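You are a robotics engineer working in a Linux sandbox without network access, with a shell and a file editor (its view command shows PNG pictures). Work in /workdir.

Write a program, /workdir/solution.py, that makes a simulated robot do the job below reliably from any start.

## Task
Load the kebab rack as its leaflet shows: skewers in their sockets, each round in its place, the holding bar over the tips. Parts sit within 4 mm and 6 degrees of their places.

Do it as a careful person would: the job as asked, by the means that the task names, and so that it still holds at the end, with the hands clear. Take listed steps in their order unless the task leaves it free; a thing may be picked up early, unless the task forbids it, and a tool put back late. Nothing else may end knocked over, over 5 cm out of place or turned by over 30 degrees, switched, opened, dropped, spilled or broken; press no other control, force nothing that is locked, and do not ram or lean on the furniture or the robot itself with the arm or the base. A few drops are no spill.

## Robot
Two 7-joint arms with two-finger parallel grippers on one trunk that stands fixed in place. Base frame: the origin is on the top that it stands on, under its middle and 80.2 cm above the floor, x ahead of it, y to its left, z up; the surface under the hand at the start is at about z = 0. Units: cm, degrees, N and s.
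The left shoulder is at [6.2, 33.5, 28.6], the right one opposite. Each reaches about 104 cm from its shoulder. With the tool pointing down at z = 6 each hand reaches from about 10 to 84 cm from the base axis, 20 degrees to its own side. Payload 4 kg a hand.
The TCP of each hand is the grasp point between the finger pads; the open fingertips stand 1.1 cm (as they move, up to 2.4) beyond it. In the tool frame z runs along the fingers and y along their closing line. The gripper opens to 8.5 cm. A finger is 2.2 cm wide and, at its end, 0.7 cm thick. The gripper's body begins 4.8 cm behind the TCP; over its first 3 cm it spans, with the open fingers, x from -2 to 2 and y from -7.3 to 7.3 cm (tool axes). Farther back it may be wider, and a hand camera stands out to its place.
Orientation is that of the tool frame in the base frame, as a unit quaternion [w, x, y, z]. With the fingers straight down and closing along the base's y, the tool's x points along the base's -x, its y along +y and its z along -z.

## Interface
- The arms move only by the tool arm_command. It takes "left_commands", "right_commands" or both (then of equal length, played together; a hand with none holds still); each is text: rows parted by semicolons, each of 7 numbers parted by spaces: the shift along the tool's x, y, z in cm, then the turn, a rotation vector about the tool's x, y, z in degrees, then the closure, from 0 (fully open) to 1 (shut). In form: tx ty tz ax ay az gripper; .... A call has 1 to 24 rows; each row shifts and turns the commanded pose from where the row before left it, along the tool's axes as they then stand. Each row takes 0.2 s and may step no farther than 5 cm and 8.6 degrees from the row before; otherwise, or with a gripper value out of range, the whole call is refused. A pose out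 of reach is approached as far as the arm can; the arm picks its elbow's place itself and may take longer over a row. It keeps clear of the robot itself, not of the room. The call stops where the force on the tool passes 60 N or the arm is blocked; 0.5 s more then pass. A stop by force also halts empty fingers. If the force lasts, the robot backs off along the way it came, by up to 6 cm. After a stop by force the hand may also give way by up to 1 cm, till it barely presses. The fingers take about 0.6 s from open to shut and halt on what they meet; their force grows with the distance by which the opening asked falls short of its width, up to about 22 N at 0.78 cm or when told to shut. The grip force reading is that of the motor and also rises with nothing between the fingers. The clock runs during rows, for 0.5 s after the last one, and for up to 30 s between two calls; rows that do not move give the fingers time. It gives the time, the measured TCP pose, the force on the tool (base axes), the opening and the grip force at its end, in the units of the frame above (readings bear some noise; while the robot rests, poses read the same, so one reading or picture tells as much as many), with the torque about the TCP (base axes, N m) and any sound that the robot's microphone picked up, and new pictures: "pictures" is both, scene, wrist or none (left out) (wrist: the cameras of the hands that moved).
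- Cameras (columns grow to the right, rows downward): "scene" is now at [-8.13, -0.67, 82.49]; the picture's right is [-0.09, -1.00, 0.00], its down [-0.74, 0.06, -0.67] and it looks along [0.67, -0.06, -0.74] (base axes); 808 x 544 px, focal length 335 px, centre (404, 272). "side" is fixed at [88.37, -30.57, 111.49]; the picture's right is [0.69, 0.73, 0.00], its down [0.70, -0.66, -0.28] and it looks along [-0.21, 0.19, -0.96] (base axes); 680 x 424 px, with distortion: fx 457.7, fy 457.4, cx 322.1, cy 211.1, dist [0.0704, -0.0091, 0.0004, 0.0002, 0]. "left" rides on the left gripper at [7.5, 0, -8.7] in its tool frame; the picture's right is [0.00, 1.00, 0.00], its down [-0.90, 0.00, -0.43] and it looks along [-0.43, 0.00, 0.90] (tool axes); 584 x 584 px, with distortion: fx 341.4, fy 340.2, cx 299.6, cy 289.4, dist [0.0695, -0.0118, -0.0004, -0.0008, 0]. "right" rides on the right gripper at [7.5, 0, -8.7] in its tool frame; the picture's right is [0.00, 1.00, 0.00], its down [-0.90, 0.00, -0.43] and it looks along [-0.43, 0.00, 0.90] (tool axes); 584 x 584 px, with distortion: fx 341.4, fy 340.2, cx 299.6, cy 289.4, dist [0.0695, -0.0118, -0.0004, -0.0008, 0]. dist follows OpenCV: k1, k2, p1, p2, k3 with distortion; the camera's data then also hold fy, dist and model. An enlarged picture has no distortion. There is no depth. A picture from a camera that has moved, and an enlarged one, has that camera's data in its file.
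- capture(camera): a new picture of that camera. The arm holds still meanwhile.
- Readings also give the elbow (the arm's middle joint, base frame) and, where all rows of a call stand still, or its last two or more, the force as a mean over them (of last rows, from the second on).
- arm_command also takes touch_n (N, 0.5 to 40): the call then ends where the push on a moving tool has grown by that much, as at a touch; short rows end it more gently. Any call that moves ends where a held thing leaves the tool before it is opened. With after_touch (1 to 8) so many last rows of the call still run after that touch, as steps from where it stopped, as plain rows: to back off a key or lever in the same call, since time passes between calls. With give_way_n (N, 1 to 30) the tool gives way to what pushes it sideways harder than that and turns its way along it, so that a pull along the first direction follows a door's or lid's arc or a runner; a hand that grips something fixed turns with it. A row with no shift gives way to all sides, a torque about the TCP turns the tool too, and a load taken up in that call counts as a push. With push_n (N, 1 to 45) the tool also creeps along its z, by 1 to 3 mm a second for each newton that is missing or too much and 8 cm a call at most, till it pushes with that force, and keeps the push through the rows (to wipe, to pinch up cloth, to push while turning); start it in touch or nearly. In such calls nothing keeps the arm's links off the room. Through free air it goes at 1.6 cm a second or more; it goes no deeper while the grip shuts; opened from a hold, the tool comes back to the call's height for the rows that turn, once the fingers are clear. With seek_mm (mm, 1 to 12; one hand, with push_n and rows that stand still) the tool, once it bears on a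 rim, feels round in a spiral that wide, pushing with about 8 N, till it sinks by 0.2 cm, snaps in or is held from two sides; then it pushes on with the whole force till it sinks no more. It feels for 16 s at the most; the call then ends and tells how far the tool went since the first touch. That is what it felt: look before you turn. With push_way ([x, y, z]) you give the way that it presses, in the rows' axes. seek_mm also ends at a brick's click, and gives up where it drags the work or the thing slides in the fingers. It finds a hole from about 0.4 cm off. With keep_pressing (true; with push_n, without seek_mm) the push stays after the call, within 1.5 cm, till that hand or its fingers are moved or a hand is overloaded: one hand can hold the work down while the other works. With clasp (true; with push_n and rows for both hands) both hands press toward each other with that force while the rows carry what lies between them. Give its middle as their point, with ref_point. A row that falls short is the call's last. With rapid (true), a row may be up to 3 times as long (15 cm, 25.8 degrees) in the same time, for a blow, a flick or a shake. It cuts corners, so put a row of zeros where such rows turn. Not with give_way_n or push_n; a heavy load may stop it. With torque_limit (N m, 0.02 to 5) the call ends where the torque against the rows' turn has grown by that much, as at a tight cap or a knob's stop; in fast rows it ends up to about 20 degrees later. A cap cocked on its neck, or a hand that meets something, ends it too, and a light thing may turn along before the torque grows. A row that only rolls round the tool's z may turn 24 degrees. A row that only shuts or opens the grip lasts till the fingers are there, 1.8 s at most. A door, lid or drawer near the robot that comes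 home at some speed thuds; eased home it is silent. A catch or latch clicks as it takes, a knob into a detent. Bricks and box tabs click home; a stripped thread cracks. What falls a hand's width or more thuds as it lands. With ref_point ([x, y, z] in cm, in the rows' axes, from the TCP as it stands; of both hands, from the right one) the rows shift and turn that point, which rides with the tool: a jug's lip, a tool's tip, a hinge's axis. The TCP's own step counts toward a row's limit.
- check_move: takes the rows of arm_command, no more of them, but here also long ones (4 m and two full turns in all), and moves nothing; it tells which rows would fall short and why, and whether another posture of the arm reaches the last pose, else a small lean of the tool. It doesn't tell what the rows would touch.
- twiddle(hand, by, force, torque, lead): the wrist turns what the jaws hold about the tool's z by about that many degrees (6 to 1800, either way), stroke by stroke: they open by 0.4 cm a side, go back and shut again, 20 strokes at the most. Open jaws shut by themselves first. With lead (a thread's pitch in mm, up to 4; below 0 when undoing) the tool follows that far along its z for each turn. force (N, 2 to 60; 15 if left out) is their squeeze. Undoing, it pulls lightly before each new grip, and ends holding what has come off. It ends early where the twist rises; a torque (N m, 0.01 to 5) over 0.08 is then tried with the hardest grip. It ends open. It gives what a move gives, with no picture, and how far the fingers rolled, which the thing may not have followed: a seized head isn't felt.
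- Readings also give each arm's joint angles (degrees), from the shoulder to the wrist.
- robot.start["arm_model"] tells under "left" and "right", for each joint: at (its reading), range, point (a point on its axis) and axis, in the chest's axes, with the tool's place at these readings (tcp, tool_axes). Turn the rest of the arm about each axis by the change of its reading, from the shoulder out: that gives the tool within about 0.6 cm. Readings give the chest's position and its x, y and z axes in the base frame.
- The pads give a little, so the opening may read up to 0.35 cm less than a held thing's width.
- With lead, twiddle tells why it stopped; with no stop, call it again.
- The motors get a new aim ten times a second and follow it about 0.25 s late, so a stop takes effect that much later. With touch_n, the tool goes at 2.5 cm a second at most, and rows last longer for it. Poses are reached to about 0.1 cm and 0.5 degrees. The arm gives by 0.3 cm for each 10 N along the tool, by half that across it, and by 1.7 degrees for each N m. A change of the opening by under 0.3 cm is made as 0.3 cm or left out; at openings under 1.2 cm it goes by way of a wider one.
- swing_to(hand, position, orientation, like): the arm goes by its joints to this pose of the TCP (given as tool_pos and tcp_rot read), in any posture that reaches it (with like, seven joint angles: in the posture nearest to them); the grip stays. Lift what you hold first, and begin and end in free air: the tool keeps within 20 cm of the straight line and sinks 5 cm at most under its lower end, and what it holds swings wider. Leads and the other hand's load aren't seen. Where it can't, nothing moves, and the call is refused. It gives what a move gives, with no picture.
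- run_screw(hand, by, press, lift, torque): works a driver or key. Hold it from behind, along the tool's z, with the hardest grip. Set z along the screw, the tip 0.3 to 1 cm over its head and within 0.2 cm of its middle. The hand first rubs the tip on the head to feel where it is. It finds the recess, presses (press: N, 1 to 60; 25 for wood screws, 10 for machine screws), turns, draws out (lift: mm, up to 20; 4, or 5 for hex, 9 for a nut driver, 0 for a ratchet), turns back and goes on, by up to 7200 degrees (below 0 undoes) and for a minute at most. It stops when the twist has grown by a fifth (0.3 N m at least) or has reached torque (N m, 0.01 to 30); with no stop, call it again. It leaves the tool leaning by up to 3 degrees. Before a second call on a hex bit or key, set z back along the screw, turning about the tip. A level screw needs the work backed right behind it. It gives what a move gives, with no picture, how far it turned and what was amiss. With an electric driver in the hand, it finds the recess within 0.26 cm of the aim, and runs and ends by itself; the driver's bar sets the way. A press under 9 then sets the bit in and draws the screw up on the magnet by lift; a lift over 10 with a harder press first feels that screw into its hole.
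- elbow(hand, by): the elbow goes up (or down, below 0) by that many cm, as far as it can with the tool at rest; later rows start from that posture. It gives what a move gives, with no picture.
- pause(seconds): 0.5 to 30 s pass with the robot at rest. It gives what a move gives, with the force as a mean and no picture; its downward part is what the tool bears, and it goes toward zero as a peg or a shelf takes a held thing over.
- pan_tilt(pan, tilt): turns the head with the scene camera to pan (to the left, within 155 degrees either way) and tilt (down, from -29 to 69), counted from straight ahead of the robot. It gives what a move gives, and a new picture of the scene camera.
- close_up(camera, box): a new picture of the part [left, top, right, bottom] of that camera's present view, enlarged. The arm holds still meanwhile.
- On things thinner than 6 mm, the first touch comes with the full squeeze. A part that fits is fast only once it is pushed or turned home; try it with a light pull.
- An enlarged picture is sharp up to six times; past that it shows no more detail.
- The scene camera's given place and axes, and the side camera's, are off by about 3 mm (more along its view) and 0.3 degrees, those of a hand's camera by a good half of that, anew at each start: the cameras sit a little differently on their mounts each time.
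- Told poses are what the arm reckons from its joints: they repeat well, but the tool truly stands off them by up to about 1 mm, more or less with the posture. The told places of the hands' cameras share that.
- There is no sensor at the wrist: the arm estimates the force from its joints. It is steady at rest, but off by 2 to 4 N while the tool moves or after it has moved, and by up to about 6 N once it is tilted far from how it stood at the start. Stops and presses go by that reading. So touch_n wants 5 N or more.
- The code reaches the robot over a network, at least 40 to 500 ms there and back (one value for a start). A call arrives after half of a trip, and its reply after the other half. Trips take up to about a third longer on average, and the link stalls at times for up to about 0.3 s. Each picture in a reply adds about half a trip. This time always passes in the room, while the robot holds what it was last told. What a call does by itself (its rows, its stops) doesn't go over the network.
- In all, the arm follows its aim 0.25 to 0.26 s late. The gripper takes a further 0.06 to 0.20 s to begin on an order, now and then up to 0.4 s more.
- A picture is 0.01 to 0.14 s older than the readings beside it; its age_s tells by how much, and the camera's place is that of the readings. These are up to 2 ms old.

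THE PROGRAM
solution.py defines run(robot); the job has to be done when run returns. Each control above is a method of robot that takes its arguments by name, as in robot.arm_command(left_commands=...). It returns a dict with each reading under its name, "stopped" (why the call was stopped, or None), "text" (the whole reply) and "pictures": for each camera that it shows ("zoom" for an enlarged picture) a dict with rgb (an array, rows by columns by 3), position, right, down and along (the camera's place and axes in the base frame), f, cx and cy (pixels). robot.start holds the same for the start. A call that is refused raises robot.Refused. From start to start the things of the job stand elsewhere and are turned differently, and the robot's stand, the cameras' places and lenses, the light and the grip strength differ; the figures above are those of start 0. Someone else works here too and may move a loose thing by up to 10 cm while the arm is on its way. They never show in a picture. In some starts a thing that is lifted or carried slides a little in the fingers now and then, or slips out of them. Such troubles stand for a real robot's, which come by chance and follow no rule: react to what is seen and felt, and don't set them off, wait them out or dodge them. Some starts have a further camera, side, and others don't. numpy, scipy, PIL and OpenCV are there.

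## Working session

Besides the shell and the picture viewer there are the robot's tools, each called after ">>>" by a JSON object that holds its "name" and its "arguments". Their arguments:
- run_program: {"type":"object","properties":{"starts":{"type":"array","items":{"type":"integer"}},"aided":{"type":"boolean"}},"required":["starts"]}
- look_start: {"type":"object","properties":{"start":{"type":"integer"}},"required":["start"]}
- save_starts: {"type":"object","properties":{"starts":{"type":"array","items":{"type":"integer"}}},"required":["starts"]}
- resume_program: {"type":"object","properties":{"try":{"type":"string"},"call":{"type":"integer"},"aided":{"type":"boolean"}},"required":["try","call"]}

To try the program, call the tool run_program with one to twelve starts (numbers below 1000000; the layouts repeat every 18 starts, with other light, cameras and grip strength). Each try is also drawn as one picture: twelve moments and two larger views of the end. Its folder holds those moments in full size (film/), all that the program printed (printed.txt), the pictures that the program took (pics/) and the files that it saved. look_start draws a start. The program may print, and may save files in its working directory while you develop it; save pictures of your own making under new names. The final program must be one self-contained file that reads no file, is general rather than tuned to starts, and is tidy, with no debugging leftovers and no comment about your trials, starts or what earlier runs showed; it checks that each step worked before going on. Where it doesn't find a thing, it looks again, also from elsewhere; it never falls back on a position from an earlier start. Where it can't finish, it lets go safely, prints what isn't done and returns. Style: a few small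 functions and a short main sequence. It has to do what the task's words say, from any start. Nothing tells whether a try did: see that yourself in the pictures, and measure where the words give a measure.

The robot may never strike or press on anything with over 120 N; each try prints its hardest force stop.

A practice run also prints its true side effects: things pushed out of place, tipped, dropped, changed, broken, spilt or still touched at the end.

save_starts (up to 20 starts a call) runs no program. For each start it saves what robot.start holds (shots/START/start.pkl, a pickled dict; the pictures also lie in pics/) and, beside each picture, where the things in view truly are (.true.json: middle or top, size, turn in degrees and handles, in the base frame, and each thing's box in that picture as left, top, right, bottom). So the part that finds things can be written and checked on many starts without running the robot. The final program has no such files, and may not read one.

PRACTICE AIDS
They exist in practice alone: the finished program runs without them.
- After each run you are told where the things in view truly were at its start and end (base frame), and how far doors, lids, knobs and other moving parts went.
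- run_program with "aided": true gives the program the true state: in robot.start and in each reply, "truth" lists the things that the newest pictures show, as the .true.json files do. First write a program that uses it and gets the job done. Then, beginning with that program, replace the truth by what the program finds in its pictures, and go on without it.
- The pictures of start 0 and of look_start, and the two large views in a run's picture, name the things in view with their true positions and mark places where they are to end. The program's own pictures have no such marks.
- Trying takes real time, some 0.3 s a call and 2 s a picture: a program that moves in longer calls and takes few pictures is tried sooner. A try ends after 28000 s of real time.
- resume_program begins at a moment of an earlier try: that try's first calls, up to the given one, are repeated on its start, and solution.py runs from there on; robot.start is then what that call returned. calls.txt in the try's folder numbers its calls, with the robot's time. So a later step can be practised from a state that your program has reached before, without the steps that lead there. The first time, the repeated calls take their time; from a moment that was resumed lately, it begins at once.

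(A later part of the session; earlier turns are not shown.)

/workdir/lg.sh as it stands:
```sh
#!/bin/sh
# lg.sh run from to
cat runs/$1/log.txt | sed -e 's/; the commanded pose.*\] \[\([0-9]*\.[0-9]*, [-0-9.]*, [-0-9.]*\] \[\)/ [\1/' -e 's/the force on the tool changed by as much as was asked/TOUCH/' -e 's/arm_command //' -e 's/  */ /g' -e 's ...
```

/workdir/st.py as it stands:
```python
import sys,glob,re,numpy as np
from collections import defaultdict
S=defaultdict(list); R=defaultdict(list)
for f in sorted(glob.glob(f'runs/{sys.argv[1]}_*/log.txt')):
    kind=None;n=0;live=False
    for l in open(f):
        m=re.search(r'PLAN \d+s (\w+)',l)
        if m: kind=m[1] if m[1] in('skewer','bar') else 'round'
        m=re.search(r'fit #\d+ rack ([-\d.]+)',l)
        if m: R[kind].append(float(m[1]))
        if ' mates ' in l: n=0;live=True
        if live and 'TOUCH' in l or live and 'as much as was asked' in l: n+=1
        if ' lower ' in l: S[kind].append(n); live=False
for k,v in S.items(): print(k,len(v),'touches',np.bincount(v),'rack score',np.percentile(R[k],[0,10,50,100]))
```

>>> {"name": "run_program", "arguments": {"starts": [180,181,184,185,188,189,190,191,192,193,194,195], "aided": true}}

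```text
start 180: the program ran to its end; ended at 628 s after 301 calls; force stops 0; side effects: none; picture: runs/034_start180/film.png
truly, at the start (base frame, cm): steel skewer middle [67.5, 16.0, 7.8], turned 90.0 degrees; steel skewer middle [67.5, 23.0, 7.8], turned 90.0 degrees; steel skewer middle [67.5, 30.0, 7.8], turned 90.0 degrees; corn round middle [75.7, -26.5, 2.2], turned -61.0 degrees; onion round middle [43.0, -30.4, 2.2], turned 38.0 degrees; zucchini round middle [73.3, -52.9, 1.9], turned -155.0 degrees; sausage round middle [59.2, -29.6, 2.2], turned 109.0 degrees; corn round middle [46.6, -21.4, 2.2], turned -177.0 degrees; sausage round middle [46.9, -10.1, 2.2], turned 56.0 degrees; zucchini round middle [48.3, -41.8, 2.2], turned 82.0 degrees; sausage round middle [64.3, -45.6, 2.2], turned 89.0 degrees; onion round middle [74.6, -15.5, 2.2], turned -74.0 degrees; holding bar middle [52.5, 23.0, 2.6], turned 90.0 degrees; kebab leaflet middle [27.0, -11.6, 13.3], turned 93.0 degrees; tea towel middle [25.2, -47.9, 2.3], its own corners [[35.9, -48.9, 0.3], [29.6, -38.6, 0.4], [29.6, -45.0, 6.1], [12.4, -63.4, 0.8]], 23% lying open; kebab rack middle [58.5, -7.0, 7.6], turned 90.0 degrees
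truly, at the end (base frame, cm): steel skewer middle [58.5, -14.0, 8.4], turned 21.0 degrees; steel skewer middle [58.5, -7.0, 8.4], turned 110.0 degrees; steel skewer middle [58.5, 0.0, 8.4], turned 60.0 degrees; corn round middle [58.6, -7.0, 8.0], turned 82.0 degrees; onion round middle [58.5, 0.0, 10.4], turned 78.0 degrees; zucchini round middle [58.5, -14.1, 10.4], turned 9.0 degrees; sausage round middle [58.5, -0.1, 8.0], turned 126.0 degrees; corn round middle [58.5, -14.1, 5.6], turned 74.0 degrees; sausage round middle [58.5, -14.0, 8.0], turned -54.0 degrees; zucchini round middle [58.5, 0.0, 5.6], turned -75.0 degrees; sausage round middle [58.5, -7.0, 10.4], turned 137.0 degrees; onion round middle [58.5, -7.0, 5.6], turned -36.0 degrees; holding bar middle [58.5, -7.0, 13.0], turned -90.0 degrees; tea towel middle [25.2, -47.9, 2.3], its own corners [[35.9, -48.9, 0.3], [29.6, -38.6, 0.4], [29.6, -45.0, 6.1], [12.4, -63.4, 0.8]], 23% lying open
[489] Trying again: the sausage has left the fingers.
[628] The rack is loaded.

start 181: the program ran to its end; ended at 789 s after 346 calls; force stops 0; side effects: none; picture: runs/034_start181/film.png
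truly, at the start (base frame, cm): steel skewer middle [62.5, 21.0, 7.8], turned 90.0 degrees; steel skewer middle [62.5, 28.0, 7.8], turned 90.0 degrees; steel skewer middle [62.5, 35.0, 7.8], turned 90.0 degrees; corn round middle [56.0, -22.8, 2.2], turned 61.0 degrees; onion round middle [65.3, -30.5, 2.2], turned -109.0 degrees; zucchini round middle [37.7, -26.3, 2.2], turned 26.0 degrees; sausage round middle [64.3, -45.0, 2.2], turned -1.0 degrees; corn round middle [42.4, -18.4, 2.2], turned 78.0 degrees; sausage round middle [43.6, -10.9, 2.2], turned -6.0 degrees; zucchini round middle [65.5, -10.4, 2.2], turned -178.0 degrees; sausage round middle [56.4, -47.9, 1.9], turned 106.0 degrees; onion round middle [70.6, -38.4, 2.2], turned -15.0 degrees; holding bar middle [47.5, 28.0, 2.6], turned 90.0 degrees; kebab leaflet middle [19.9, 0.8, 13.3], turned 100.0 degrees; kebab rack middle [53.5, -2.0, 7.6], turned 90.0 degrees; blue prep board middle [54.0, -2.0, 1.7], turned 90.0 degrees
truly, at the end (base frame, cm): steel skewer middle [53.5, -9.0, 8.4], turned -88.0 degrees; steel skewer middle [53.5, -2.0, 8.4], turned 120.0 degrees; steel skewer middle [53.5, 5.0, 8.4], turned 40.0 degrees; corn round middle [53.5, -2.0, 8.0], turned 89.0 degrees; onion round middle [53.6, -2.0, 5.6], turned 62.0 degrees; zucchini round middle [53.5, -9.0, 10.4], turned 12.0 degrees; sausage round middle [53.6, 5.0, 8.0], turned 178.0 degrees; corn round middle [53.5, -9.0, 5.6], turned 102.0 degrees; sausage round middle [53.4, -8.9, 8.0], turned -114.0 degrees; zucchini round middle [53.4, 5.0, 5.6], turned -38.0 degrees; sausage round middle [53.5, -2.1, 10.4], turned -45.0 degrees; onion round middle [53.5, 4.9, 10.4], turned 28.0 degrees; holding bar middle [53.5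, -2.0, 13.0], turned 90.0 degrees; tea towel middle [20.2, -42.9, 2.3], its own corners [[30.9, -43.9, 0.3], [24.6, -33.6, 0.4], [24.6, -40.0, 6.1], [7.4, -58.4, 0.8]], 23% lying open
[558] Trying again: the zucchini has moved.
[640] Trying again: the sausage has left the fingers.
[789] The rack is loaded.

start 184: the program ran to its end; ended at 794 s after 357 calls; force stops 0; side effects: none; picture: runs/034_start184/film.png
truly, at the start (base frame, cm): steel skewer middle [62.5, 21.0, 7.8], turned 90.0 degrees; steel skewer middle [62.5, 28.0, 7.8], turned 90.0 degrees; steel skewer middle [62.5, 35.0, 7.8], turned 90.0 degrees; corn round middle [43.3, -16.7, 2.2], turned -175.0 degrees; onion round middle [68.2, -19.7, 2.2], turned -38.0 degrees; zucchini round middle [49.5, -30.1, 2.2], turned 167.0 degrees; sausage round middle [67.6, -38.4, 2.2], turned -53.0 degrees; corn round middle [67.7, -29.9, 2.2], turned 131.0 degrees; sausage round middle [41.9, -6.1, 2.2], turned -150.0 degrees; zucchini round middle [57.8, -36.7, 2.2], turned 44.0 degrees; sausage round middle [50.4, -43.6, 2.2], turned -148.0 degrees; onion round middle [40.7, -38.8, 2.2], turned 77.0 degrees; holding bar middle [47.5, 28.0, 2.6], turned 90.0 degrees; kebab leaflet middle [19.8, -1.2, 13.3], turned 79.0 degrees; kebab rack middle [53.5, -2.0, 7.6], turned 90.0 degrees; blue prep board middle [54.0, -2.0, 1.7], turned 90.0 degrees
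truly, at the end (base frame, cm): steel skewer middle [53.5, -9.0, 8.4], turned -71.0 degrees; steel skewer middle [53.5, -2.0, 8.4], turned -70.0 degrees; steel skewer middle [53.5, 5.0, 8.4], turned -60.0 degrees; corn round middle [53.5, -8.9, 5.6], turned 72.0 degrees; onion round middle [53.6, -2.0, 5.6], turned 4.0 degrees; zucchini round middle [53.5, 5.0, 5.6], turned -25.0 degrees; sausage round middle [53.5, 5.0, 8.0], turned 71.0 degrees; corn round middle [53.6, -2.0, 8.0], turned -63.0 degrees; sausage round middle [53.6, -9.0, 8.0], turned 88.0 degrees; zucchini round middle [53.6, -9.0, 10.4], turned 80.0 degrees; sausage round middle [53.5, -2.0, 10.4], turned 31.0 degrees; onion round middle [53.5, 5.1, 10.4], turned -91.0 degrees; holding bar middle [53.5, -1.9, 13.0], turned 90.0 degrees; tea towel middle [20.2, -42.9, 2.3], its own corners [[30.9, -43.9, 0.3], [24.6, -33.6, 0.4], [24.6, -40.0, 6.1], [7.4, -58.4, 0.8]], 23% lying open
[448] Trying again: the sausage has left the fingers.
[481] Trying again: the sausage has left the fingers.
[551] Trying again: the sausage has moved.
[794] The rack is loaded.

start 185: the program ran to its end; ended at 651 s after 305 calls; force stops 0; side effects: none; picture: runs/034_start185/film.png
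truly, at the start (base frame, cm): steel skewer middle [67.5, 36.0, 7.8], turned 90.0 degrees; steel skewer middle [67.5, 43.0, 7.8], turned 90.0 degrees; steel skewer middle [67.5, 50.0, 7.8], turned 90.0 degrees; corn round middle [43.1, -26.4, 2.2], turned -114.0 degrees; onion round middle [66.7, -31.7, 2.2], turned 161.0 degrees; zucchini round middle [48.0, 3.1, 2.2], turned -169.0 degrees; sausage round middle [62.1, -6.9, 2.2], turned -31.0 degrees; corn round middle [44.8, 15.4, 2.2], turned 159.0 degrees; sausage round middle [75.7, -1.0, 2.2], turned 140.0 degrees; zucchini round middle [75.3, -14.7, 2.2], turned -86.0 degrees; sausage round middle [43.4, -19.3, 2.2], turned -4.0 degrees; onion round middle [70.3, 15.0, 2.2], turned -135.0 degrees; holding bar middle [52.5, 43.0, 2.6], turned 90.0 degrees; kebab leaflet middle [27.9, 8.7, 13.3], turned 90.0 degrees; tea towel middle [25.2, -27.9, 2.3], its own corners [[35.9, -28.9, 0.3], [29.6, -18.6, 0.4], [29.6, -25.0, 6.1], [12.4, -43.4, 0.8]], 23% lying open; kebab rack middle [58.5, 13.0, 7.6], turned 90.0 degrees
truly, at the end (base frame, cm): steel skewer middle [58.5, 6.0, 8.4], turned -79.0 degrees; steel skewer middle [58.5, 13.0, 8.4], turned 40.0 degrees; steel skewer middle [58.5, 20.0, 8.4], turned -30.0 degrees; corn round middle [58.5, 13.0, 8.0], turned -55.0 degrees; onion round middle [58.5, 19.9, 10.4], turned -60.0 degrees; zucchini round middle [58.5, 20.0, 5.6], turned -73.0 degrees; sausage round middle [58.5, 5.9, 8.0], turned -29.0 degrees; corn round middle [58.4, 6.0, 5.6], turned -120.0 degrees; sausage round middle [58.5, 19.9, 8.0], turned 157.0 degrees; zucchini round middle [58.5, 5.9, 10.4], turned -65.0 degrees; sausage round middle [58.5, 13.0, 10.4], turned 55.0 degrees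; onion round middle [58.5, 13.0, 5.6], turned 101.0 degrees; holding bar middle [58.6, 13.0, 13.0], turned 90.0 degrees; tea towel middle [25.2, -27.9, 2.3], its own corners [[35.9, -28.9, 0.3], [29.6, -18.6, 0.4], [29.6, -25.0, 6.1], [12.4, -43.4, 0.8]], 23% lying open
[200] Trying again: the corn has moved.
[651] The rack is loaded.

start 188: the program ran to its end; ended at 640 s after 302 calls; force stops 0; side effects: none; picture: runs/034_start188/film.png
truly, at the start (base frame, cm): steel skewer middle [67.5, 36.0, 7.8], turned 90.0 degrees; steel skewer middle [67.5, 43.0, 7.8], turned 90.0 degrees; steel skewer middle [67.5, 50.0, 7.8], turned 90.0 degrees; corn round middle [67.6, -19.6, 2.2], turned 91.0 degrees; onion round middle [73.5, 4.0, 2.2], turned -118.0 degrees; zucchini round middle [44.6, -18.6, 2.2], turned -172.0 degrees; sausage round middle [72.7, -29.2, 2.2], turned 10.0 degrees; corn round middle [75.4, -16.8, 2.2], turned 135.0 degrees; sausage round middle [44.2, 1.3, 2.2], turned -37.0 degrees; zucchini round middle [65.1, -10.4, 2.2], turned 92.0 degrees; sausage round middle [69.5, -4.3, 2.2], turned 169.0 degrees; onion round middle [62.1, -31.1, 2.2], turned 55.0 degrees; holding bar middle [52.5, 43.0, 2.6], turned 90.0 degrees; tea towel middle [25.2, -27.9, 2.3], its own corners [[35.9, -28.9, 0.3], [29.6, -18.6, 0.4], [29.6, -25.0, 6.1], [12.4, -43.4, 0.8]], 23% lying open; kebab leaflet middle [26.2, 24.6, 13.3], turned 97.0 degrees; kebab rack middle [58.5, 13.0, 7.6], turned 90.0 degrees
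truly, at the end (base frame, cm): steel skewer middle [58.5, 6.0, 8.4], turned 77.0 degrees; steel skewer middle [58.5, 13.0, 8.4], turned 95.0 degrees; steel skewer middle [58.5, 20.0, 8.4], turned -58.0 degrees; corn round middle [58.4, 6.0, 5.6], turned -78.0 degrees; onion round middle [58.5, 13.0, 5.6], turned -72.0 degrees; zucchini round middle [58.5, 6.1, 10.4], turned -141.0 degrees; sausage round middle [58.5, 13.0, 10.4], turned 161.0 degrees; corn round middle [58.5, 13.0, 8.0], turned 177.0 degrees; sausage round middle [58.5, 6.0, 8.0], turned -65.0 degrees; zucchini round middle [58.5, 20.0, 5.6], turned 78.0 degrees; sausage round middle [58.5, 20.0, 8.0], turned 169.0 degrees; onion round middle [58.5, 19.9, 10.4], turned -167.0 degrees; holding bar middle [58.5, 13.0, 13.0], turned -90.0 degrees; kebab leaflet middle [26.2, 24.6, 13.3], turned 97.0 degrees; tea towel middle [25.2, -27.9, 2.3], its own corners [[35.9, -28.9, 0.3], [29.6, -18.6, 0.4], [29.6, -25.0, 6.1], [12.4, -43.4, 0.8]], 23% lying open
[203] Trying again: the corn has left the fingers.
[640] The rack is loaded.

start 189: the program ran to its end; ended at 976 s after 368 calls; force stops 0; side effects: none; picture: runs/034_start189/film.png
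truly, at the start (base frame, cm): steel skewer middle [62.5, 21.0, 7.8], turned 90.0 degrees; steel skewer middle [62.5, 28.0, 7.8], turned 90.0 degrees; steel skewer middle [62.5, 35.0, 7.8], turned 90.0 degrees; corn round middle [66.9, -16.0, 2.2], turned 33.0 degrees; onion round middle [38.3, -35.9, 2.2], turned 170.0 degrees; zucchini round middle [55.1, -31.5, 2.2], turned 84.0 degrees; sausage round middle [41.4, -29.2, 2.2], turned 2.0 degrees; corn round middle [61.2, -24.6, 2.2], turned 165.0 degrees; sausage round middle [46.1, -40.4, 2.2], turned -124.0 degrees; zucchini round middle [39.6, -15.4, 2.2], turned 73.0 degrees; sausage round middle [68.4, -25.0, 2.2], turned -127.0 degrees; onion round middle [51.4, -48.2, 1.8], turned -20.0 degrees; holding bar middle [47.5, 28.0, 2.6], turned 90.0 degrees; kebab leaflet middle [23.1, -0.1, 13.3], turned 88.0 degrees; kebab rack middle [53.5, -2.0, 7.6], turned 90.0 degrees; blue prep board middle [54.0, -2.0, 1.7], turned 90.0 degrees
truly, at the end (base frame, cm): steel skewer middle [53.4, -7.6, 8.4], turned 21.0 degrees; steel skewer middle [53.4, -0.6, 8.4], turned 53.0 degrees; steel skewer middle [53.3, 6.4, 8.4], turned 44.0 degrees; corn round middle [53.4, -7.5, 5.6], turned -44.0 degrees; onion round middle [53.3, -0.6, 5.6], turned 161.0 degrees; zucchini round middle [53.4, -7.5, 10.4], turned 91.0 degrees; sausage round middle [53.3, 6.4, 8.0], turned 19.0 degrees; corn round middle [53.4, -0.6, 8.0], turned -150.0 degrees; sausage round middle [53.4, -0.6, 10.4], turned -91.0 degrees; zucchini round middle [53.4, 6.4, 5.6], turned 88.0 degrees; sausage round middle [53.4, -7.7, 8.0], turned 4.0 degrees; onion round middle [53.3, 6.5, 10.4], turned 170.0 degrees; holding bar middle [53.3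, -0.6, 13.0], turned 91.0 degrees; tea towel middle [20.2, -42.9, 2.3], its own corners [[30.9, -43.9, 0.3], [24.6, -33.6, 0.4], [24.6, -40.0, 6.1], [7.4, -58.4, 0.8]], 23% lying open
[230] Trying again: the corn has left the fingers.
[400] Trying again: the rack is not where it was.
[976] The rack is loaded.

start 190: the program ran to its end; ended at 644 s after 279 calls; force stops 0; side effects: none; picture: runs/034_start190/film.png
truly, at the start (base frame, cm): steel skewer middle [62.5, 21.0, 7.8], turned 90.0 degrees; steel skewer middle [62.5, 28.0, 7.8], turned 90.0 degrees; steel skewer middle [62.5, 35.0, 7.8], turned 90.0 degrees; corn round middle [67.2, -12.7, 2.2], turned -59.0 degrees; onion round middle [57.3, -23.0, 2.2], turned 12.0 degrees; zucchini round middle [47.1, -43.6, 2.2], turned 35.0 degrees; sausage round middle [69.0, -38.9, 2.2], turned -62.0 degrees; corn round middle [58.7, -30.1, 2.2], turned -25.0 degrees; sausage round middle [40.0, -3.3, 2.2], turned 85.0 degrees; zucchini round middle [40.6, -18.7, 2.2], turned 90.0 degrees; sausage round middle [69.8, -30.7, 2.2], turned 147.0 degrees; onion round middle [64.0, -4.7, 2.2], turned 133.0 degrees; holding bar middle [47.5, 28.0, 2.6], turned 90.0 degrees; kebab rack middle [53.5, -2.0, 7.6], turned 90.0 degrees; blue prep board middle [54.0, -2.0, 1.7], turned 90.0 degrees; kebab leaflet middle [18.9, 0.6, 13.3], turned 82.0 degrees
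truly, at the end (base frame, cm): steel skewer middle [53.5, -9.0, 8.4], turned 41.0 degrees; steel skewer middle [53.5, -2.0, 8.4], turned 71.0 degrees; steel skewer middle [53.5, 5.0, 8.4], turned 81.0 degrees; corn round middle [53.5, -9.1, 5.6], turned 70.0 degrees; onion round middle [53.6, 5.0, 10.4], turned 30.0 degrees; zucchini round middle [53.5, -9.0, 10.4], turned -145.0 degrees; sausage round middle [53.5, -2.0, 10.4], turned -31.0 degrees; corn round middle [53.5, -2.0, 8.0], turned 146.0 degrees; sausage round middle [53.5, -8.9, 8.0], turned 94.0 degrees; zucchini round middle [53.5, 5.0, 5.6], turned 125.0 degrees; sausage round middle [53.5, 5.1, 8.0], turned -173.0 degrees; onion round middle [53.6, -2.0, 5.6], turned -124.0 degrees; holding bar middle [53.4, -2.0, 13.0], turned 90.0 degrees; tea towel middle [20.2, -42.9, 2.3], its own corners [[30.9, -43.9, 0.3], [24.6, -33.6, 0.4], [24.6, -40.0, 6.1], [7.4, -58.4, 0.8]], 23% lying open
[644] The rack is loaded.

start 191: the program ran to its end; ended at 719 s after 308 calls; force stops 0; side effects: none; picture: runs/034_start191/film.png
truly, at the start (base frame, cm): steel skewer middle [67.5, 16.0, 7.8], turned 90.0 degrees; steel skewer middle [67.5, 23.0, 7.8], turned 90.0 degrees; steel skewer middle [67.5, 30.0, 7.8], turned 90.0 degrees; corn round middle [71.9, -16.9, 2.2], turned 38.0 degrees; onion round middle [62.1, -42.1, 2.2], turned -92.0 degrees; zucchini round middle [46.1, -20.1, 2.2], turned -95.0 degrees; sausage round middle [43.5, -30.5, 2.2], turned 146.0 degrees; corn round middle [69.3, -7.1, 2.2], turned -73.0 degrees; sausage round middle [49.7, -28.6, 2.2], turned 126.0 degrees; zucchini round middle [45.3, -8.2, 2.2], turned -163.0 degrees; sausage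 round middle [72.0, -36.1, 2.2], turned 179.0 degrees; onion round middle [63.1, -35.3, 2.2], turned 178.0 degrees; holding bar middle [52.5, 23.0, 2.6], turned 90.0 degrees; kebab leaflet middle [23.4, -3.7, 13.3], turned 105.0 degrees; kebab rack middle [58.5, -7.0, 7.6], turned 90.0 degrees; blue prep board middle [59.0, -7.0, 1.7], turned 90.0 degrees
truly, at the end (base frame, cm): steel skewer middle [58.5, -14.0, 8.4], turned 20.0 degrees; steel skewer middle [58.5, -7.0, 8.4], turned 100.0 degrees; steel skewer middle [58.5, 0.0, 8.4], turned 38.0 degrees; corn round middle [58.5, -7.0, 8.0], turned -174.0 degrees; onion round middle [58.5, -0.1, 10.4], turned 68.0 degrees; zucchini round middle [58.4, -14.0, 10.4], turned -76.0 degrees; sausage round middle [58.5, 0.0, 8.0], turned -169.0 degrees; corn round middle [58.5, -14.0, 5.6], turned 38.0 degrees; sausage round middle [58.5, -13.9, 8.0], turned 7.0 degrees; zucchini round middle [58.5, 0.0, 5.6], turned -143.0 degrees; sausage round middle [58.5, -7.1, 10.4], turned -37.0 degrees; onion round middle [58.5, -6.9, 5.6], turned -135.0 degrees; holding bar middle [58.5, -7.1, 13.0], turned -90.0 degrees; tea towel middle [25.2, -47.9, 2.3], its own corners [[35.9, -48.9, 0.3], [29.6, -38.6, 0.4], [29.6, -45.0, 6.1], [12.4, -63.4, 0.8]], 23% lying open
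[359] Trying again: the sausage has moved.
[719] The rack is loaded.

start 192: the program ran to its end; ended at 681 s after 325 calls; force stops 0; side effects: none; picture: runs/034_start192/film.png
truly, at the start (base frame, cm): steel skewer middle [62.5, 21.0, 7.8], turned 90.0 degrees; steel skewer middle [62.5, 28.0, 7.8], turned 90.0 degrees; steel skewer middle [62.5, 35.0, 7.8], turned 90.0 degrees; corn round middle [67.4, -30.4, 2.2], turned -37.0 degrees; onion round middle [46.2, -22.7, 2.2], turned 66.0 degrees; zucchini round middle [53.3, -36.1, 2.2], turned 140.0 degrees; sausage round middle [71.1, -17.2, 2.2], turned -171.0 degrees; corn round middle [65.3, -45.9, 2.2], turned -92.0 degrees; sausage round middle [52.4, -47.7, 2.0], turned 112.0 degrees; zucchini round middle [44.0, -14.1, 2.2], turned -1.0 degrees; sausage round middle [60.4, -39.9, 2.2], turned -150.0 degrees; onion round middle [67.9, -10.2, 2.2], turned 94.0 degrees; holding bar middle [47.5, 28.0, 2.6], turned 90.0 degrees; kebab leaflet middle [22.9, -5.1, 13.3], turned 90.0 degrees; kebab rack middle [53.5, -2.0, 7.6], turned 90.0 degrees; blue prep board middle [54.0, -2.0, 1.7], turned 90.0 degrees
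truly, at the end (base frame, cm): steel skewer middle [53.5, -9.0, 8.4], turned 43.0 degrees; steel skewer middle [53.5, -2.0, 8.4], turned 75.0 degrees; steel skewer middle [53.5, 5.0, 8.4], turned 60.0 degrees; corn round middle [53.6, -9.0, 5.6], turned 115.0 degrees; onion round middle [53.5, 5.1, 10.4], turned -21.0 degrees; zucchini round middle [53.5, -9.0, 10.4], turned -54.0 degrees; sausage round middle [53.5, -9.0, 8.0], turned -153.0 degrees; corn round middle [53.5, -2.0, 8.0], turned 89.0 degrees; sausage round middle [53.5, -2.0, 10.4], turned -64.0 degrees; zucchini round middle [53.5, 5.1, 5.6], turned -97.0 degrees; sausage round middle [53.6, 5.0, 8.0], turned 11.0 degrees; onion round middle [53.5, -2.1, 5.6], turned 126.0 degrees; holding bar middle [53.6, -1.9, 13.0], turned 90.0 degrees; tea towel middle [20.2, -42.9, 2.3], its own corners [[30.9, -43.9, 0.3], [24.6, -33.6, 0.4], [24.6, -40.0, 6.1], [7.4, -58.4, 0.8]], 23% lying open
[680] The rack is loaded.

start 193: the program ran to its end; ended at 683 s after 320 calls; force stops 0; side effects: none; picture: runs/034_start193/film.png
truly, at the start (base frame, cm): steel skewer middle [43.5, 30.7, 7.8], turned 135.0 degrees; steel skewer middle [38.5, 35.7, 7.8], turned 135.0 degrees; steel skewer middle [33.6, 40.7, 7.8], turned 135.0 degrees; corn round middle [63.9, 16.3, 2.2], turned 118.0 degrees; onion round middle [88.2, -8.9, 2.2], turned 133.0 degrees; zucchini round middle [81.0, -26.3, 2.2], turned 80.0 degrees; sausage round middle [89.3, -19.2, 2.2], turned 117.0 degrees; corn round middle [51.3, -7.4, 2.2], turned 42.0 degrees; sausage round middle [56.1, -10.6, 2.2], turned -47.0 degrees; zucchini round middle [70.0, -2.4, 2.2], turned 166.0 degrees; sausage round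 middle [61.4, -20.6, 2.2], turned -62.0 degrees; onion round middle [69.0, 9.2, 2.2], turned -20.0 degrees; holding bar middle [27.9, 25.1, 2.6], turned 135.0 degrees; kebab leaflet middle [29.3, -17.7, 13.3], turned 148.0 degrees; kebab rack middle [53.4, 8.1, 7.6], turned 135.0 degrees; blue prep board middle [53.7, 8.5, 1.7], turned 135.0 degrees
truly, at the end (base frame, cm): steel skewer middle [58.4, 3.2, 8.4], turned 113.0 degrees; steel skewer middle [53.4, 8.1, 8.4], turned 50.0 degrees; steel skewer middle [48.4, 13.1, 8.4], turned 42.0 degrees; corn round middle [58.4, 3.3, 5.6], turned 123.0 degrees; onion round middle [48.5, 13.1, 10.4], turned -133.0 degrees; zucchini round middle [58.4, 3.2, 10.4], turned 167.0 degrees; sausage round middle [53.3, 8.1, 10.4], turned 113.0 degrees; corn round middle [53.3, 8.1, 8.0], turned -62.0 degrees; sausage round middle [58.4, 3.2, 8.0], turned 166.0 degrees; zucchini round middle [48.4, 13.1, 5.6], turned -175.0 degrees; sausage round middle [48.5, 13.1, 8.0], turned 95.0 degrees; onion round middle [53.3, 8.1, 5.6], turned -48.0 degrees; holding bar middle [53.4, 8.0, 13.0], turned -45.0 degrees; tea towel middle [58.7, -44.3, 2.3], its own corners [[67.0, -37.5, 0.3], [55.3, -34.6, 0.4], [59.8, -39.2, 6.1], [60.7, -64.4, 0.8]], 23% lying open; kebab leaflet middle [29.3, -17.7, 13.3], turned 148.0 degrees
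[497] Trying again: the zucchini does not sit in its place.
[683] The rack is loaded.

start 194: the program ran to its end; ended at 646 s after 287 calls; force stops 0; side effects: none; picture: runs/034_start194/film.png
truly, at the start (base frame, cm): steel skewer middle [67.5, 16.0, 7.8], turned 90.0 degrees; steel skewer middle [67.5, 23.0, 7.8], turned 90.0 degrees; steel skewer middle [67.5, 30.0, 7.8], turned 90.0 degrees; corn round middle [57.5, -26.9, 2.2], turned 169.0 degrees; onion round middle [43.3, -31.7, 2.2], turned -78.0 degrees; zucchini round middle [50.8, -49.1, 2.2], turned 128.0 degrees; sausage round middle [64.2, -30.8, 2.2], turned -177.0 degrees; corn round middle [66.1, -44.3, 2.2], turned 20.0 degrees; sausage round middle [48.9, -40.4, 2.2], turned 176.0 degrees; zucchini round middle [72.5, -18.3, 2.2], turned 41.0 degrees; sausage round middle [76.2, -46.6, 2.2], turned 52.0 degrees; onion round middle [75.1, -26.1, 2.2], turned -35.0 degrees; holding bar middle [52.5, 23.0, 2.6], turned 90.0 degrees; kebab leaflet middle [27.3, -10.9, 13.3], turned 86.0 degrees; kebab rack middle [58.5, -7.0, 7.6], turned 90.0 degrees; blue prep board middle [59.0, -7.0, 1.7], turned 90.0 degrees
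truly, at the end (base frame, cm): steel skewer middle [58.5, -14.0, 8.4], turned 26.0 degrees; steel skewer middle [58.5, -7.0, 8.4], turned 109.0 degrees; steel skewer middle [58.5, 0.0, 8.4], turned 60.0 degrees; corn round middle [58.5, -14.0, 5.6], turned 164.0 degrees; onion round middle [58.5, -7.1, 5.6], turned -97.0 degrees; zucchini round middle [58.5, -14.1, 10.4], turned 30.0 degrees; sausage round middle [58.5, -14.1, 8.0], turned -48.0 degrees; corn round middle [58.5, -7.0, 8.0], turned 54.0 degrees; sausage round middle [58.5, 0.0, 8.0], turned -161.0 degrees; zucchini round middle [58.4, 0.0, 5.6], turned 75.0 degrees; sausage round middle [58.5, -7.0, 10.4], turned 96.0 degrees; onion round middle [58.5, -0.1, 10.4], turned -4.0 degrees; holding bar middle [58.5, -7.1, 13.0], turned -90.0 degrees; tea towel middle [25.2, -47.9, 2.3], its own corners [[35.9, -48.9, 0.3], [29.6, -38.6, 0.4], [29.6, -45.0, 6.1], [12.4, -63.4, 0.8]], 23% lying open
[252] Trying again: the onion has moved.
[646] The rack is loaded.

start 195: the program ran to its end; ended at 632 s after 301 calls; force stops 0; side effects: none; picture: runs/034_start195/film.png
truly, at the start (base frame, cm): steel skewer middle [62.5, 21.0, 7.8], turned 90.0 degrees; steel skewer middle [62.5, 28.0, 7.8], turned 90.0 degrees; steel skewer middle [62.5, 35.0, 7.8], turned 90.0 degrees; corn round middle [37.5, -11.7, 2.2], turned -41.0 degrees; onion round middle [64.8, 1.7, 2.2], turned 67.0 degrees; zucchini round middle [58.8, -24.4, 2.2], turned 97.0 degrees; sausage round middle [67.6, -16.7, 2.2], turned -80.0 degrees; corn round middle [66.3, -41.3, 2.2], turned 75.0 degrees; sausage round middle [59.4, -46.8, 2.2], turned 40.0 degrees; zucchini round middle [39.3, -41.0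, 2.2], turned -153.0 degrees; sausage round middle [39.8, -19.4, 2.2], turned 145.0 degrees; onion round middle [47.1, -38.9, 2.2], turned 75.0 degrees; holding bar middle [47.5, 28.0, 2.6], turned 90.0 degrees; kebab leaflet middle [21.3, 0.9, 13.3], turned 90.0 degrees; kebab rack middle [53.5, -2.0, 7.6], turned 90.0 degrees; blue prep board middle [54.0, -2.0, 1.7], turned 90.0 degrees
truly, at the end (base frame, cm): steel skewer middle [53.5, -9.0, 8.4], turned 20.0 degrees; steel skewer middle [53.5, -2.0, 8.4], turned -60.0 degrees; steel skewer middle [53.5, 5.0, 8.4], turned -7.0 degrees; corn round middle [53.5, -9.0, 5.6], turned -5.0 degrees; onion round middle [53.5, -2.0, 5.6], turned -78.0 degrees; zucchini round middle [53.6, 5.0, 5.6], turned 142.0 degrees; sausage round middle [53.6, -9.0, 8.0], turned -70.0 degrees; corn round middle [53.5, -2.0, 8.0], turned -105.0 degrees; sausage round middle [53.5, -2.0, 10.4], turned -150.0 degrees; zucchini round middle [53.5, -9.0, 10.4], turned 51.0 degrees; sausage round middle [53.6, 5.0, 8.0], turned 170.0 degrees; onion round middle [53.6, 5.0, 10.4], turned 102.0 degrees; holding bar middle [53.6, -2.0, 13.0], turned 90.0 degrees; tea towel middle [20.2, -42.9, 2.3], its own corners [[30.9, -43.9, 0.3], [24.6, -33.6, 0.4], [24.6, -40.0, 6.1], [7.4, -58.4, 0.8]], 23% lying open
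[632] The rack is loaded.
```

```bash
cd /workdir; cp -r src src_034; ls runs/034_start189 | grep -v "pkl\|\.st"; python st.py 034; sh lg.sh 034_start189 200 620 | cut -c1-200
```

```text
calls.txt
film
film.png
log.txt
pics
printed.txt
solution.py
skewer 38 touches [36  0  0  0  0  0  0  0  0  2] rack score [0.34  0.367 0.435 0.52 ]
round 109 touches [103   1   0   3   1   0   0   0   0   1] rack score [0.07 0.26 0.32 0.48]
bar 12 touches [11  1] rack score [0.18  0.2   0.225 0.27 ]
[214|76] locate #27 2s corn 0.53 [66.74 -15.86 2.59] tilt 0 err [-0.16 0.14 0.39] truetilt 0
[221|79] fit #28 corn 0.54 moved [0.02 0.02 0.38] tilt 0.0 err [-0.14 0.16 0.38] truetilt 0
[230|82] ! right stopped in row 5 (right hand): the held thing left the tool [58.39, -14.34, 17.86] [1.6, 1.2, 0.3] open 0.0 [-6. 38. -21. 84. -14. 54. 84.]
[230|82] Trying again: the corn has left the fingers.
[246|90] fit #30 corn 0.01 moved [-0.7 -0.43 -0.15] tilt 0.0 err [-4.52 4.64 2.91] truetilt 18
[254|94] spot #32 corn 2s
[263|98] spot #34 corn 3s 0.34[56.9 -14.6]t0*
[263|98] survey 8s 10 of 10
[263|98] PLAN 3s corn [56.88 -14.61 3.45] right lean 25 h 160 t 25 -> 90 [0. -7. 5.6] drop 2.0 
[291|106] locate #36 2s corn 0.36 [56.99 -14.31 3.44] tilt 16 err [-0.21 -0.01 0.24] truetilt 18
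[297|107] PLAN 20s corn [56.99 -14.31 3.44] right lean 45 h -1 t 29 -> -80 [13.14 1.55 2.01] drop 0.0 PUT DOWN
[328|112] locate #38 3s corn 0.44 [57.3 -14.28 3.23] tilt 16 err [0.1 0.02 0.03] truetilt 18
[337|115] fit #39 corn 0.31 moved [0.19 0.62 0.17] tilt 20.1 err [0.67 -0.07 0.37] truetilt 18
[360|122] PLAN 5s corn [66.82 -0.51 2.2 ] left lean 25 h -70 t 25 -> 250 [0. -7. 5.6] drop 2.0 
[385|130] locate #41 1s corn 0.41 [66.3 -0.73 2.78] tilt 0 err [-0.2 -0.13 0.58] truetilt 0
[391|133] fit #42 corn 0.48 moved [0.03 0.01 0.58] tilt 0.0 err [-0.18 -0.12 0.58] truetilt 0
[400|137] fit #43 corn 0.37 moved [0.2 0.01 1.67] tilt 0.6 err [-0.08 0.05 0.36] truetilt 1
[400|137] fit #43 corn 0.41 moved [0.19 0.01 0.34] tilt 0.6 err [-0.09 0.05 0.38] truetilt 1
[400|138] fit #44 corn 0.39 moved [0.18 -0.01 0.34] tilt 0.6 err [-0.17 0.07 0.38] truetilt 1
[400|138] fit #44 hole 0.35 moved [-0. -0.02 -0. ] tilt 0.6 
[400|138] fit #44 rack 0.07 moved [-0.52 0.61 0.52] tilt 0.0 err [-0.14 -0.76 0.55] truetilt 0 yawerr -0.7
[400|138] Trying again: the rack is not where it was.
[422|146] spot #46 rack 28s 0.19[53.2 -0.8]t0
[469|153] locate #48 1s rack 0.22 [53.33 -0.34 -0.07] tilt 0 err [0.03 0.26 -0.07] truetilt 0 yawerr -0.4
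[469|153] fit #48 rack 0.38 moved [-0.13 -0.17 0.5 ] tilt 0.0 err [-0.1 0.09 0.43] truetilt 0 yawerr -0.6
[469|153] survey 31s 10 of 10
[469|153] PLAN 5s corn [66.45 -5.81 2.2 ] left lean 25 h 270 t 25 -> 250 [0. -7. 5.6] drop 2.0 
[493|160] locate #50 2s corn 0.42 [66.41 -5.64 2.84] tilt 0 err [-0.19 -0.04 0.64] truetilt 0
[500|163] fit #51 corn 0.40 moved [0.05 -0.01 0.63] tilt 0.0 err [-0.14 -0.05 0.63] truetilt 0
[509|167] fit #52 corn 0.38 moved [0.19 -0.01 1.74] tilt 0.2 err [-0.19 0.02 0.34] truetilt 0
[509|167] fit #52 corn 0.42 moved [0.19 -0.01 0.38] tilt 0.2 err [-0.19 0.02 0.34] truetilt 0
[509|168] fit #53 corn 0.34 moved [0.18 -0.02 0.38] tilt 0.2 err [-0.18 0.02 0.33] truetilt 0
[509|168] fit #53 hole 0.13 moved [0. -0.01 -0. ] tilt 0.2 
[509|168] fit #53 rack 0.37 moved [0.07 0.04 0.22] tilt 0.0 err [-0.12 0.05 0.5 ] truetilt 0 yawerr -0.3
[509|168] fit #53 mates 0.66 moved [0.01 0.02 -0. ] tilt 0.0 
[522|172] lower True off [0.04 -0.04 2.16] F [0.6, 2.0, 0.7] open 4.32 J [14. 55. -29. 72. -1. 52. 80.]
[525|175] fit #54 corn 0.54 moved [-0.11 -0.01 0.48] tilt 0.0 err [-0.15 -0.06 0.98] truetilt 0
[525|175] DONE corn
[525|175] PLAN 5s onion [38.67 -36.16 2.2 ] left lean 25 h 260 t 25 -> 251 [-0. 0. 5.6] drop 2.0 
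[538|179] locate #56 2s onion 0.32 [38.04 -35.88 2.21] tilt 0 err [-0.26 0.02 0.01] truetilt 0
[545|182] fit #57 onion 0.48 moved [0.08 -0.08 0.68] tilt 0.0 err [-0.18 -0.06 0.68] truetilt 0
[556|186] fit #58 onion 0.50 moved [0.29 -0. 1.72] tilt 0.4 err [-0.13 0.06 0.42] truetilt 1
[556|186] fit #58 onion 0.53 moved [0.28 -0.01 0.36] tilt 0.4 err [-0.12 0.06 0.41] truetilt 1
[556|187] fit #59 onion 0.59 moved [0.24 -0.01 0.38] tilt 0.4 err [-0.08 0.05 0.43] truetilt 0
[556|187] fit #59 hole 0.09 moved [0.02 -0. 0. ] tilt 0.4 
[556|187] fit #59 rack 0.30 moved [-0.07 0.06 -0.05] tilt 0.0 err [-0.19 0.11 0.45] truetilt 0 yawerr -0.3
[556|187] fit #59 mates 0.53 moved [0.04 -0.01 -0. ] tilt 0.0 
[570|191] lower True off [0. -0.12 2.1 ] F [-0.4, -0.6, 0.2] open 4.2 J [6. 52. -30. 79. -2. 50. 86.]
[573|194] fit #60 onion 0.48 moved [0.04 -0.13 0.82] tilt 0.0 err [-0.15 -0.02 1.27] truetilt 0
[573|194] DONE onion
[573|194] PLAN 6s zucchini [39.74 -15.62 2.2 ] left lean 25 h 240 t 25 -> -89 [0. 7. 5.6] drop 2.0 
[586|198] locate #62 1s zucchini 0.36 [39.47 -15.38 2.74] tilt 0 err [-0.13 0.02 0.54] truetilt 0
[592|201] fit #63 zucchini 0.59 moved [0. 0. 0.62] tilt 0.0 err [-0.12 0.02 0.62] truetilt 0
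[602|205] fit #64 zucchini 0.59 moved [0.18 -0.05 1.66] tilt 0.3 err [-0.11 0.04 0.31] truetilt 0
[602|205] fit #64 zucchini 0.60 moved [0.18 -0.06 0.3 ] tilt 0.3 err [-0.11 0.04 0.3 ] truetilt 0
[602|206] fit #65 zucchini 0.54 moved [0.19 -0.05 0.31] tilt 0.3 err [-0.12 0.03 0.32] truetilt 0
[602|206] fit #65 hole 0.10 moved [0. -0.01 -0. ] tilt 0.3 
[602|206] fit #65 rack 0.27 moved [0.09 -0.05 -0.04] tilt 0.0 err [-0.1 0.06 0.41] truetilt 0 yawerr -0.5
[602|206] fit #65 mates 0.56 moved [0.01 -0.05 -0. ] tilt 0.0 
[615|210] lower True off [-0.02 0.01 2.15] F [0.2, 1.6, 1.2] open 3.89 J [-2. 44. -28. 95. -9. 37. 79.]
[619|213] fit #66 zucchini 0.49 moved [0.06 -0.12 0.59] tilt 0.0 err [-0.21 -0.06 0.99] truetilt 0
[619|213] DONE zucchini
[619|213] PLAN 3s sausage [68.33 -25.16 2.2 ] right lean 25 h -40 t 25 -> 91 [0. -7. 8.] drop 0.4 
```

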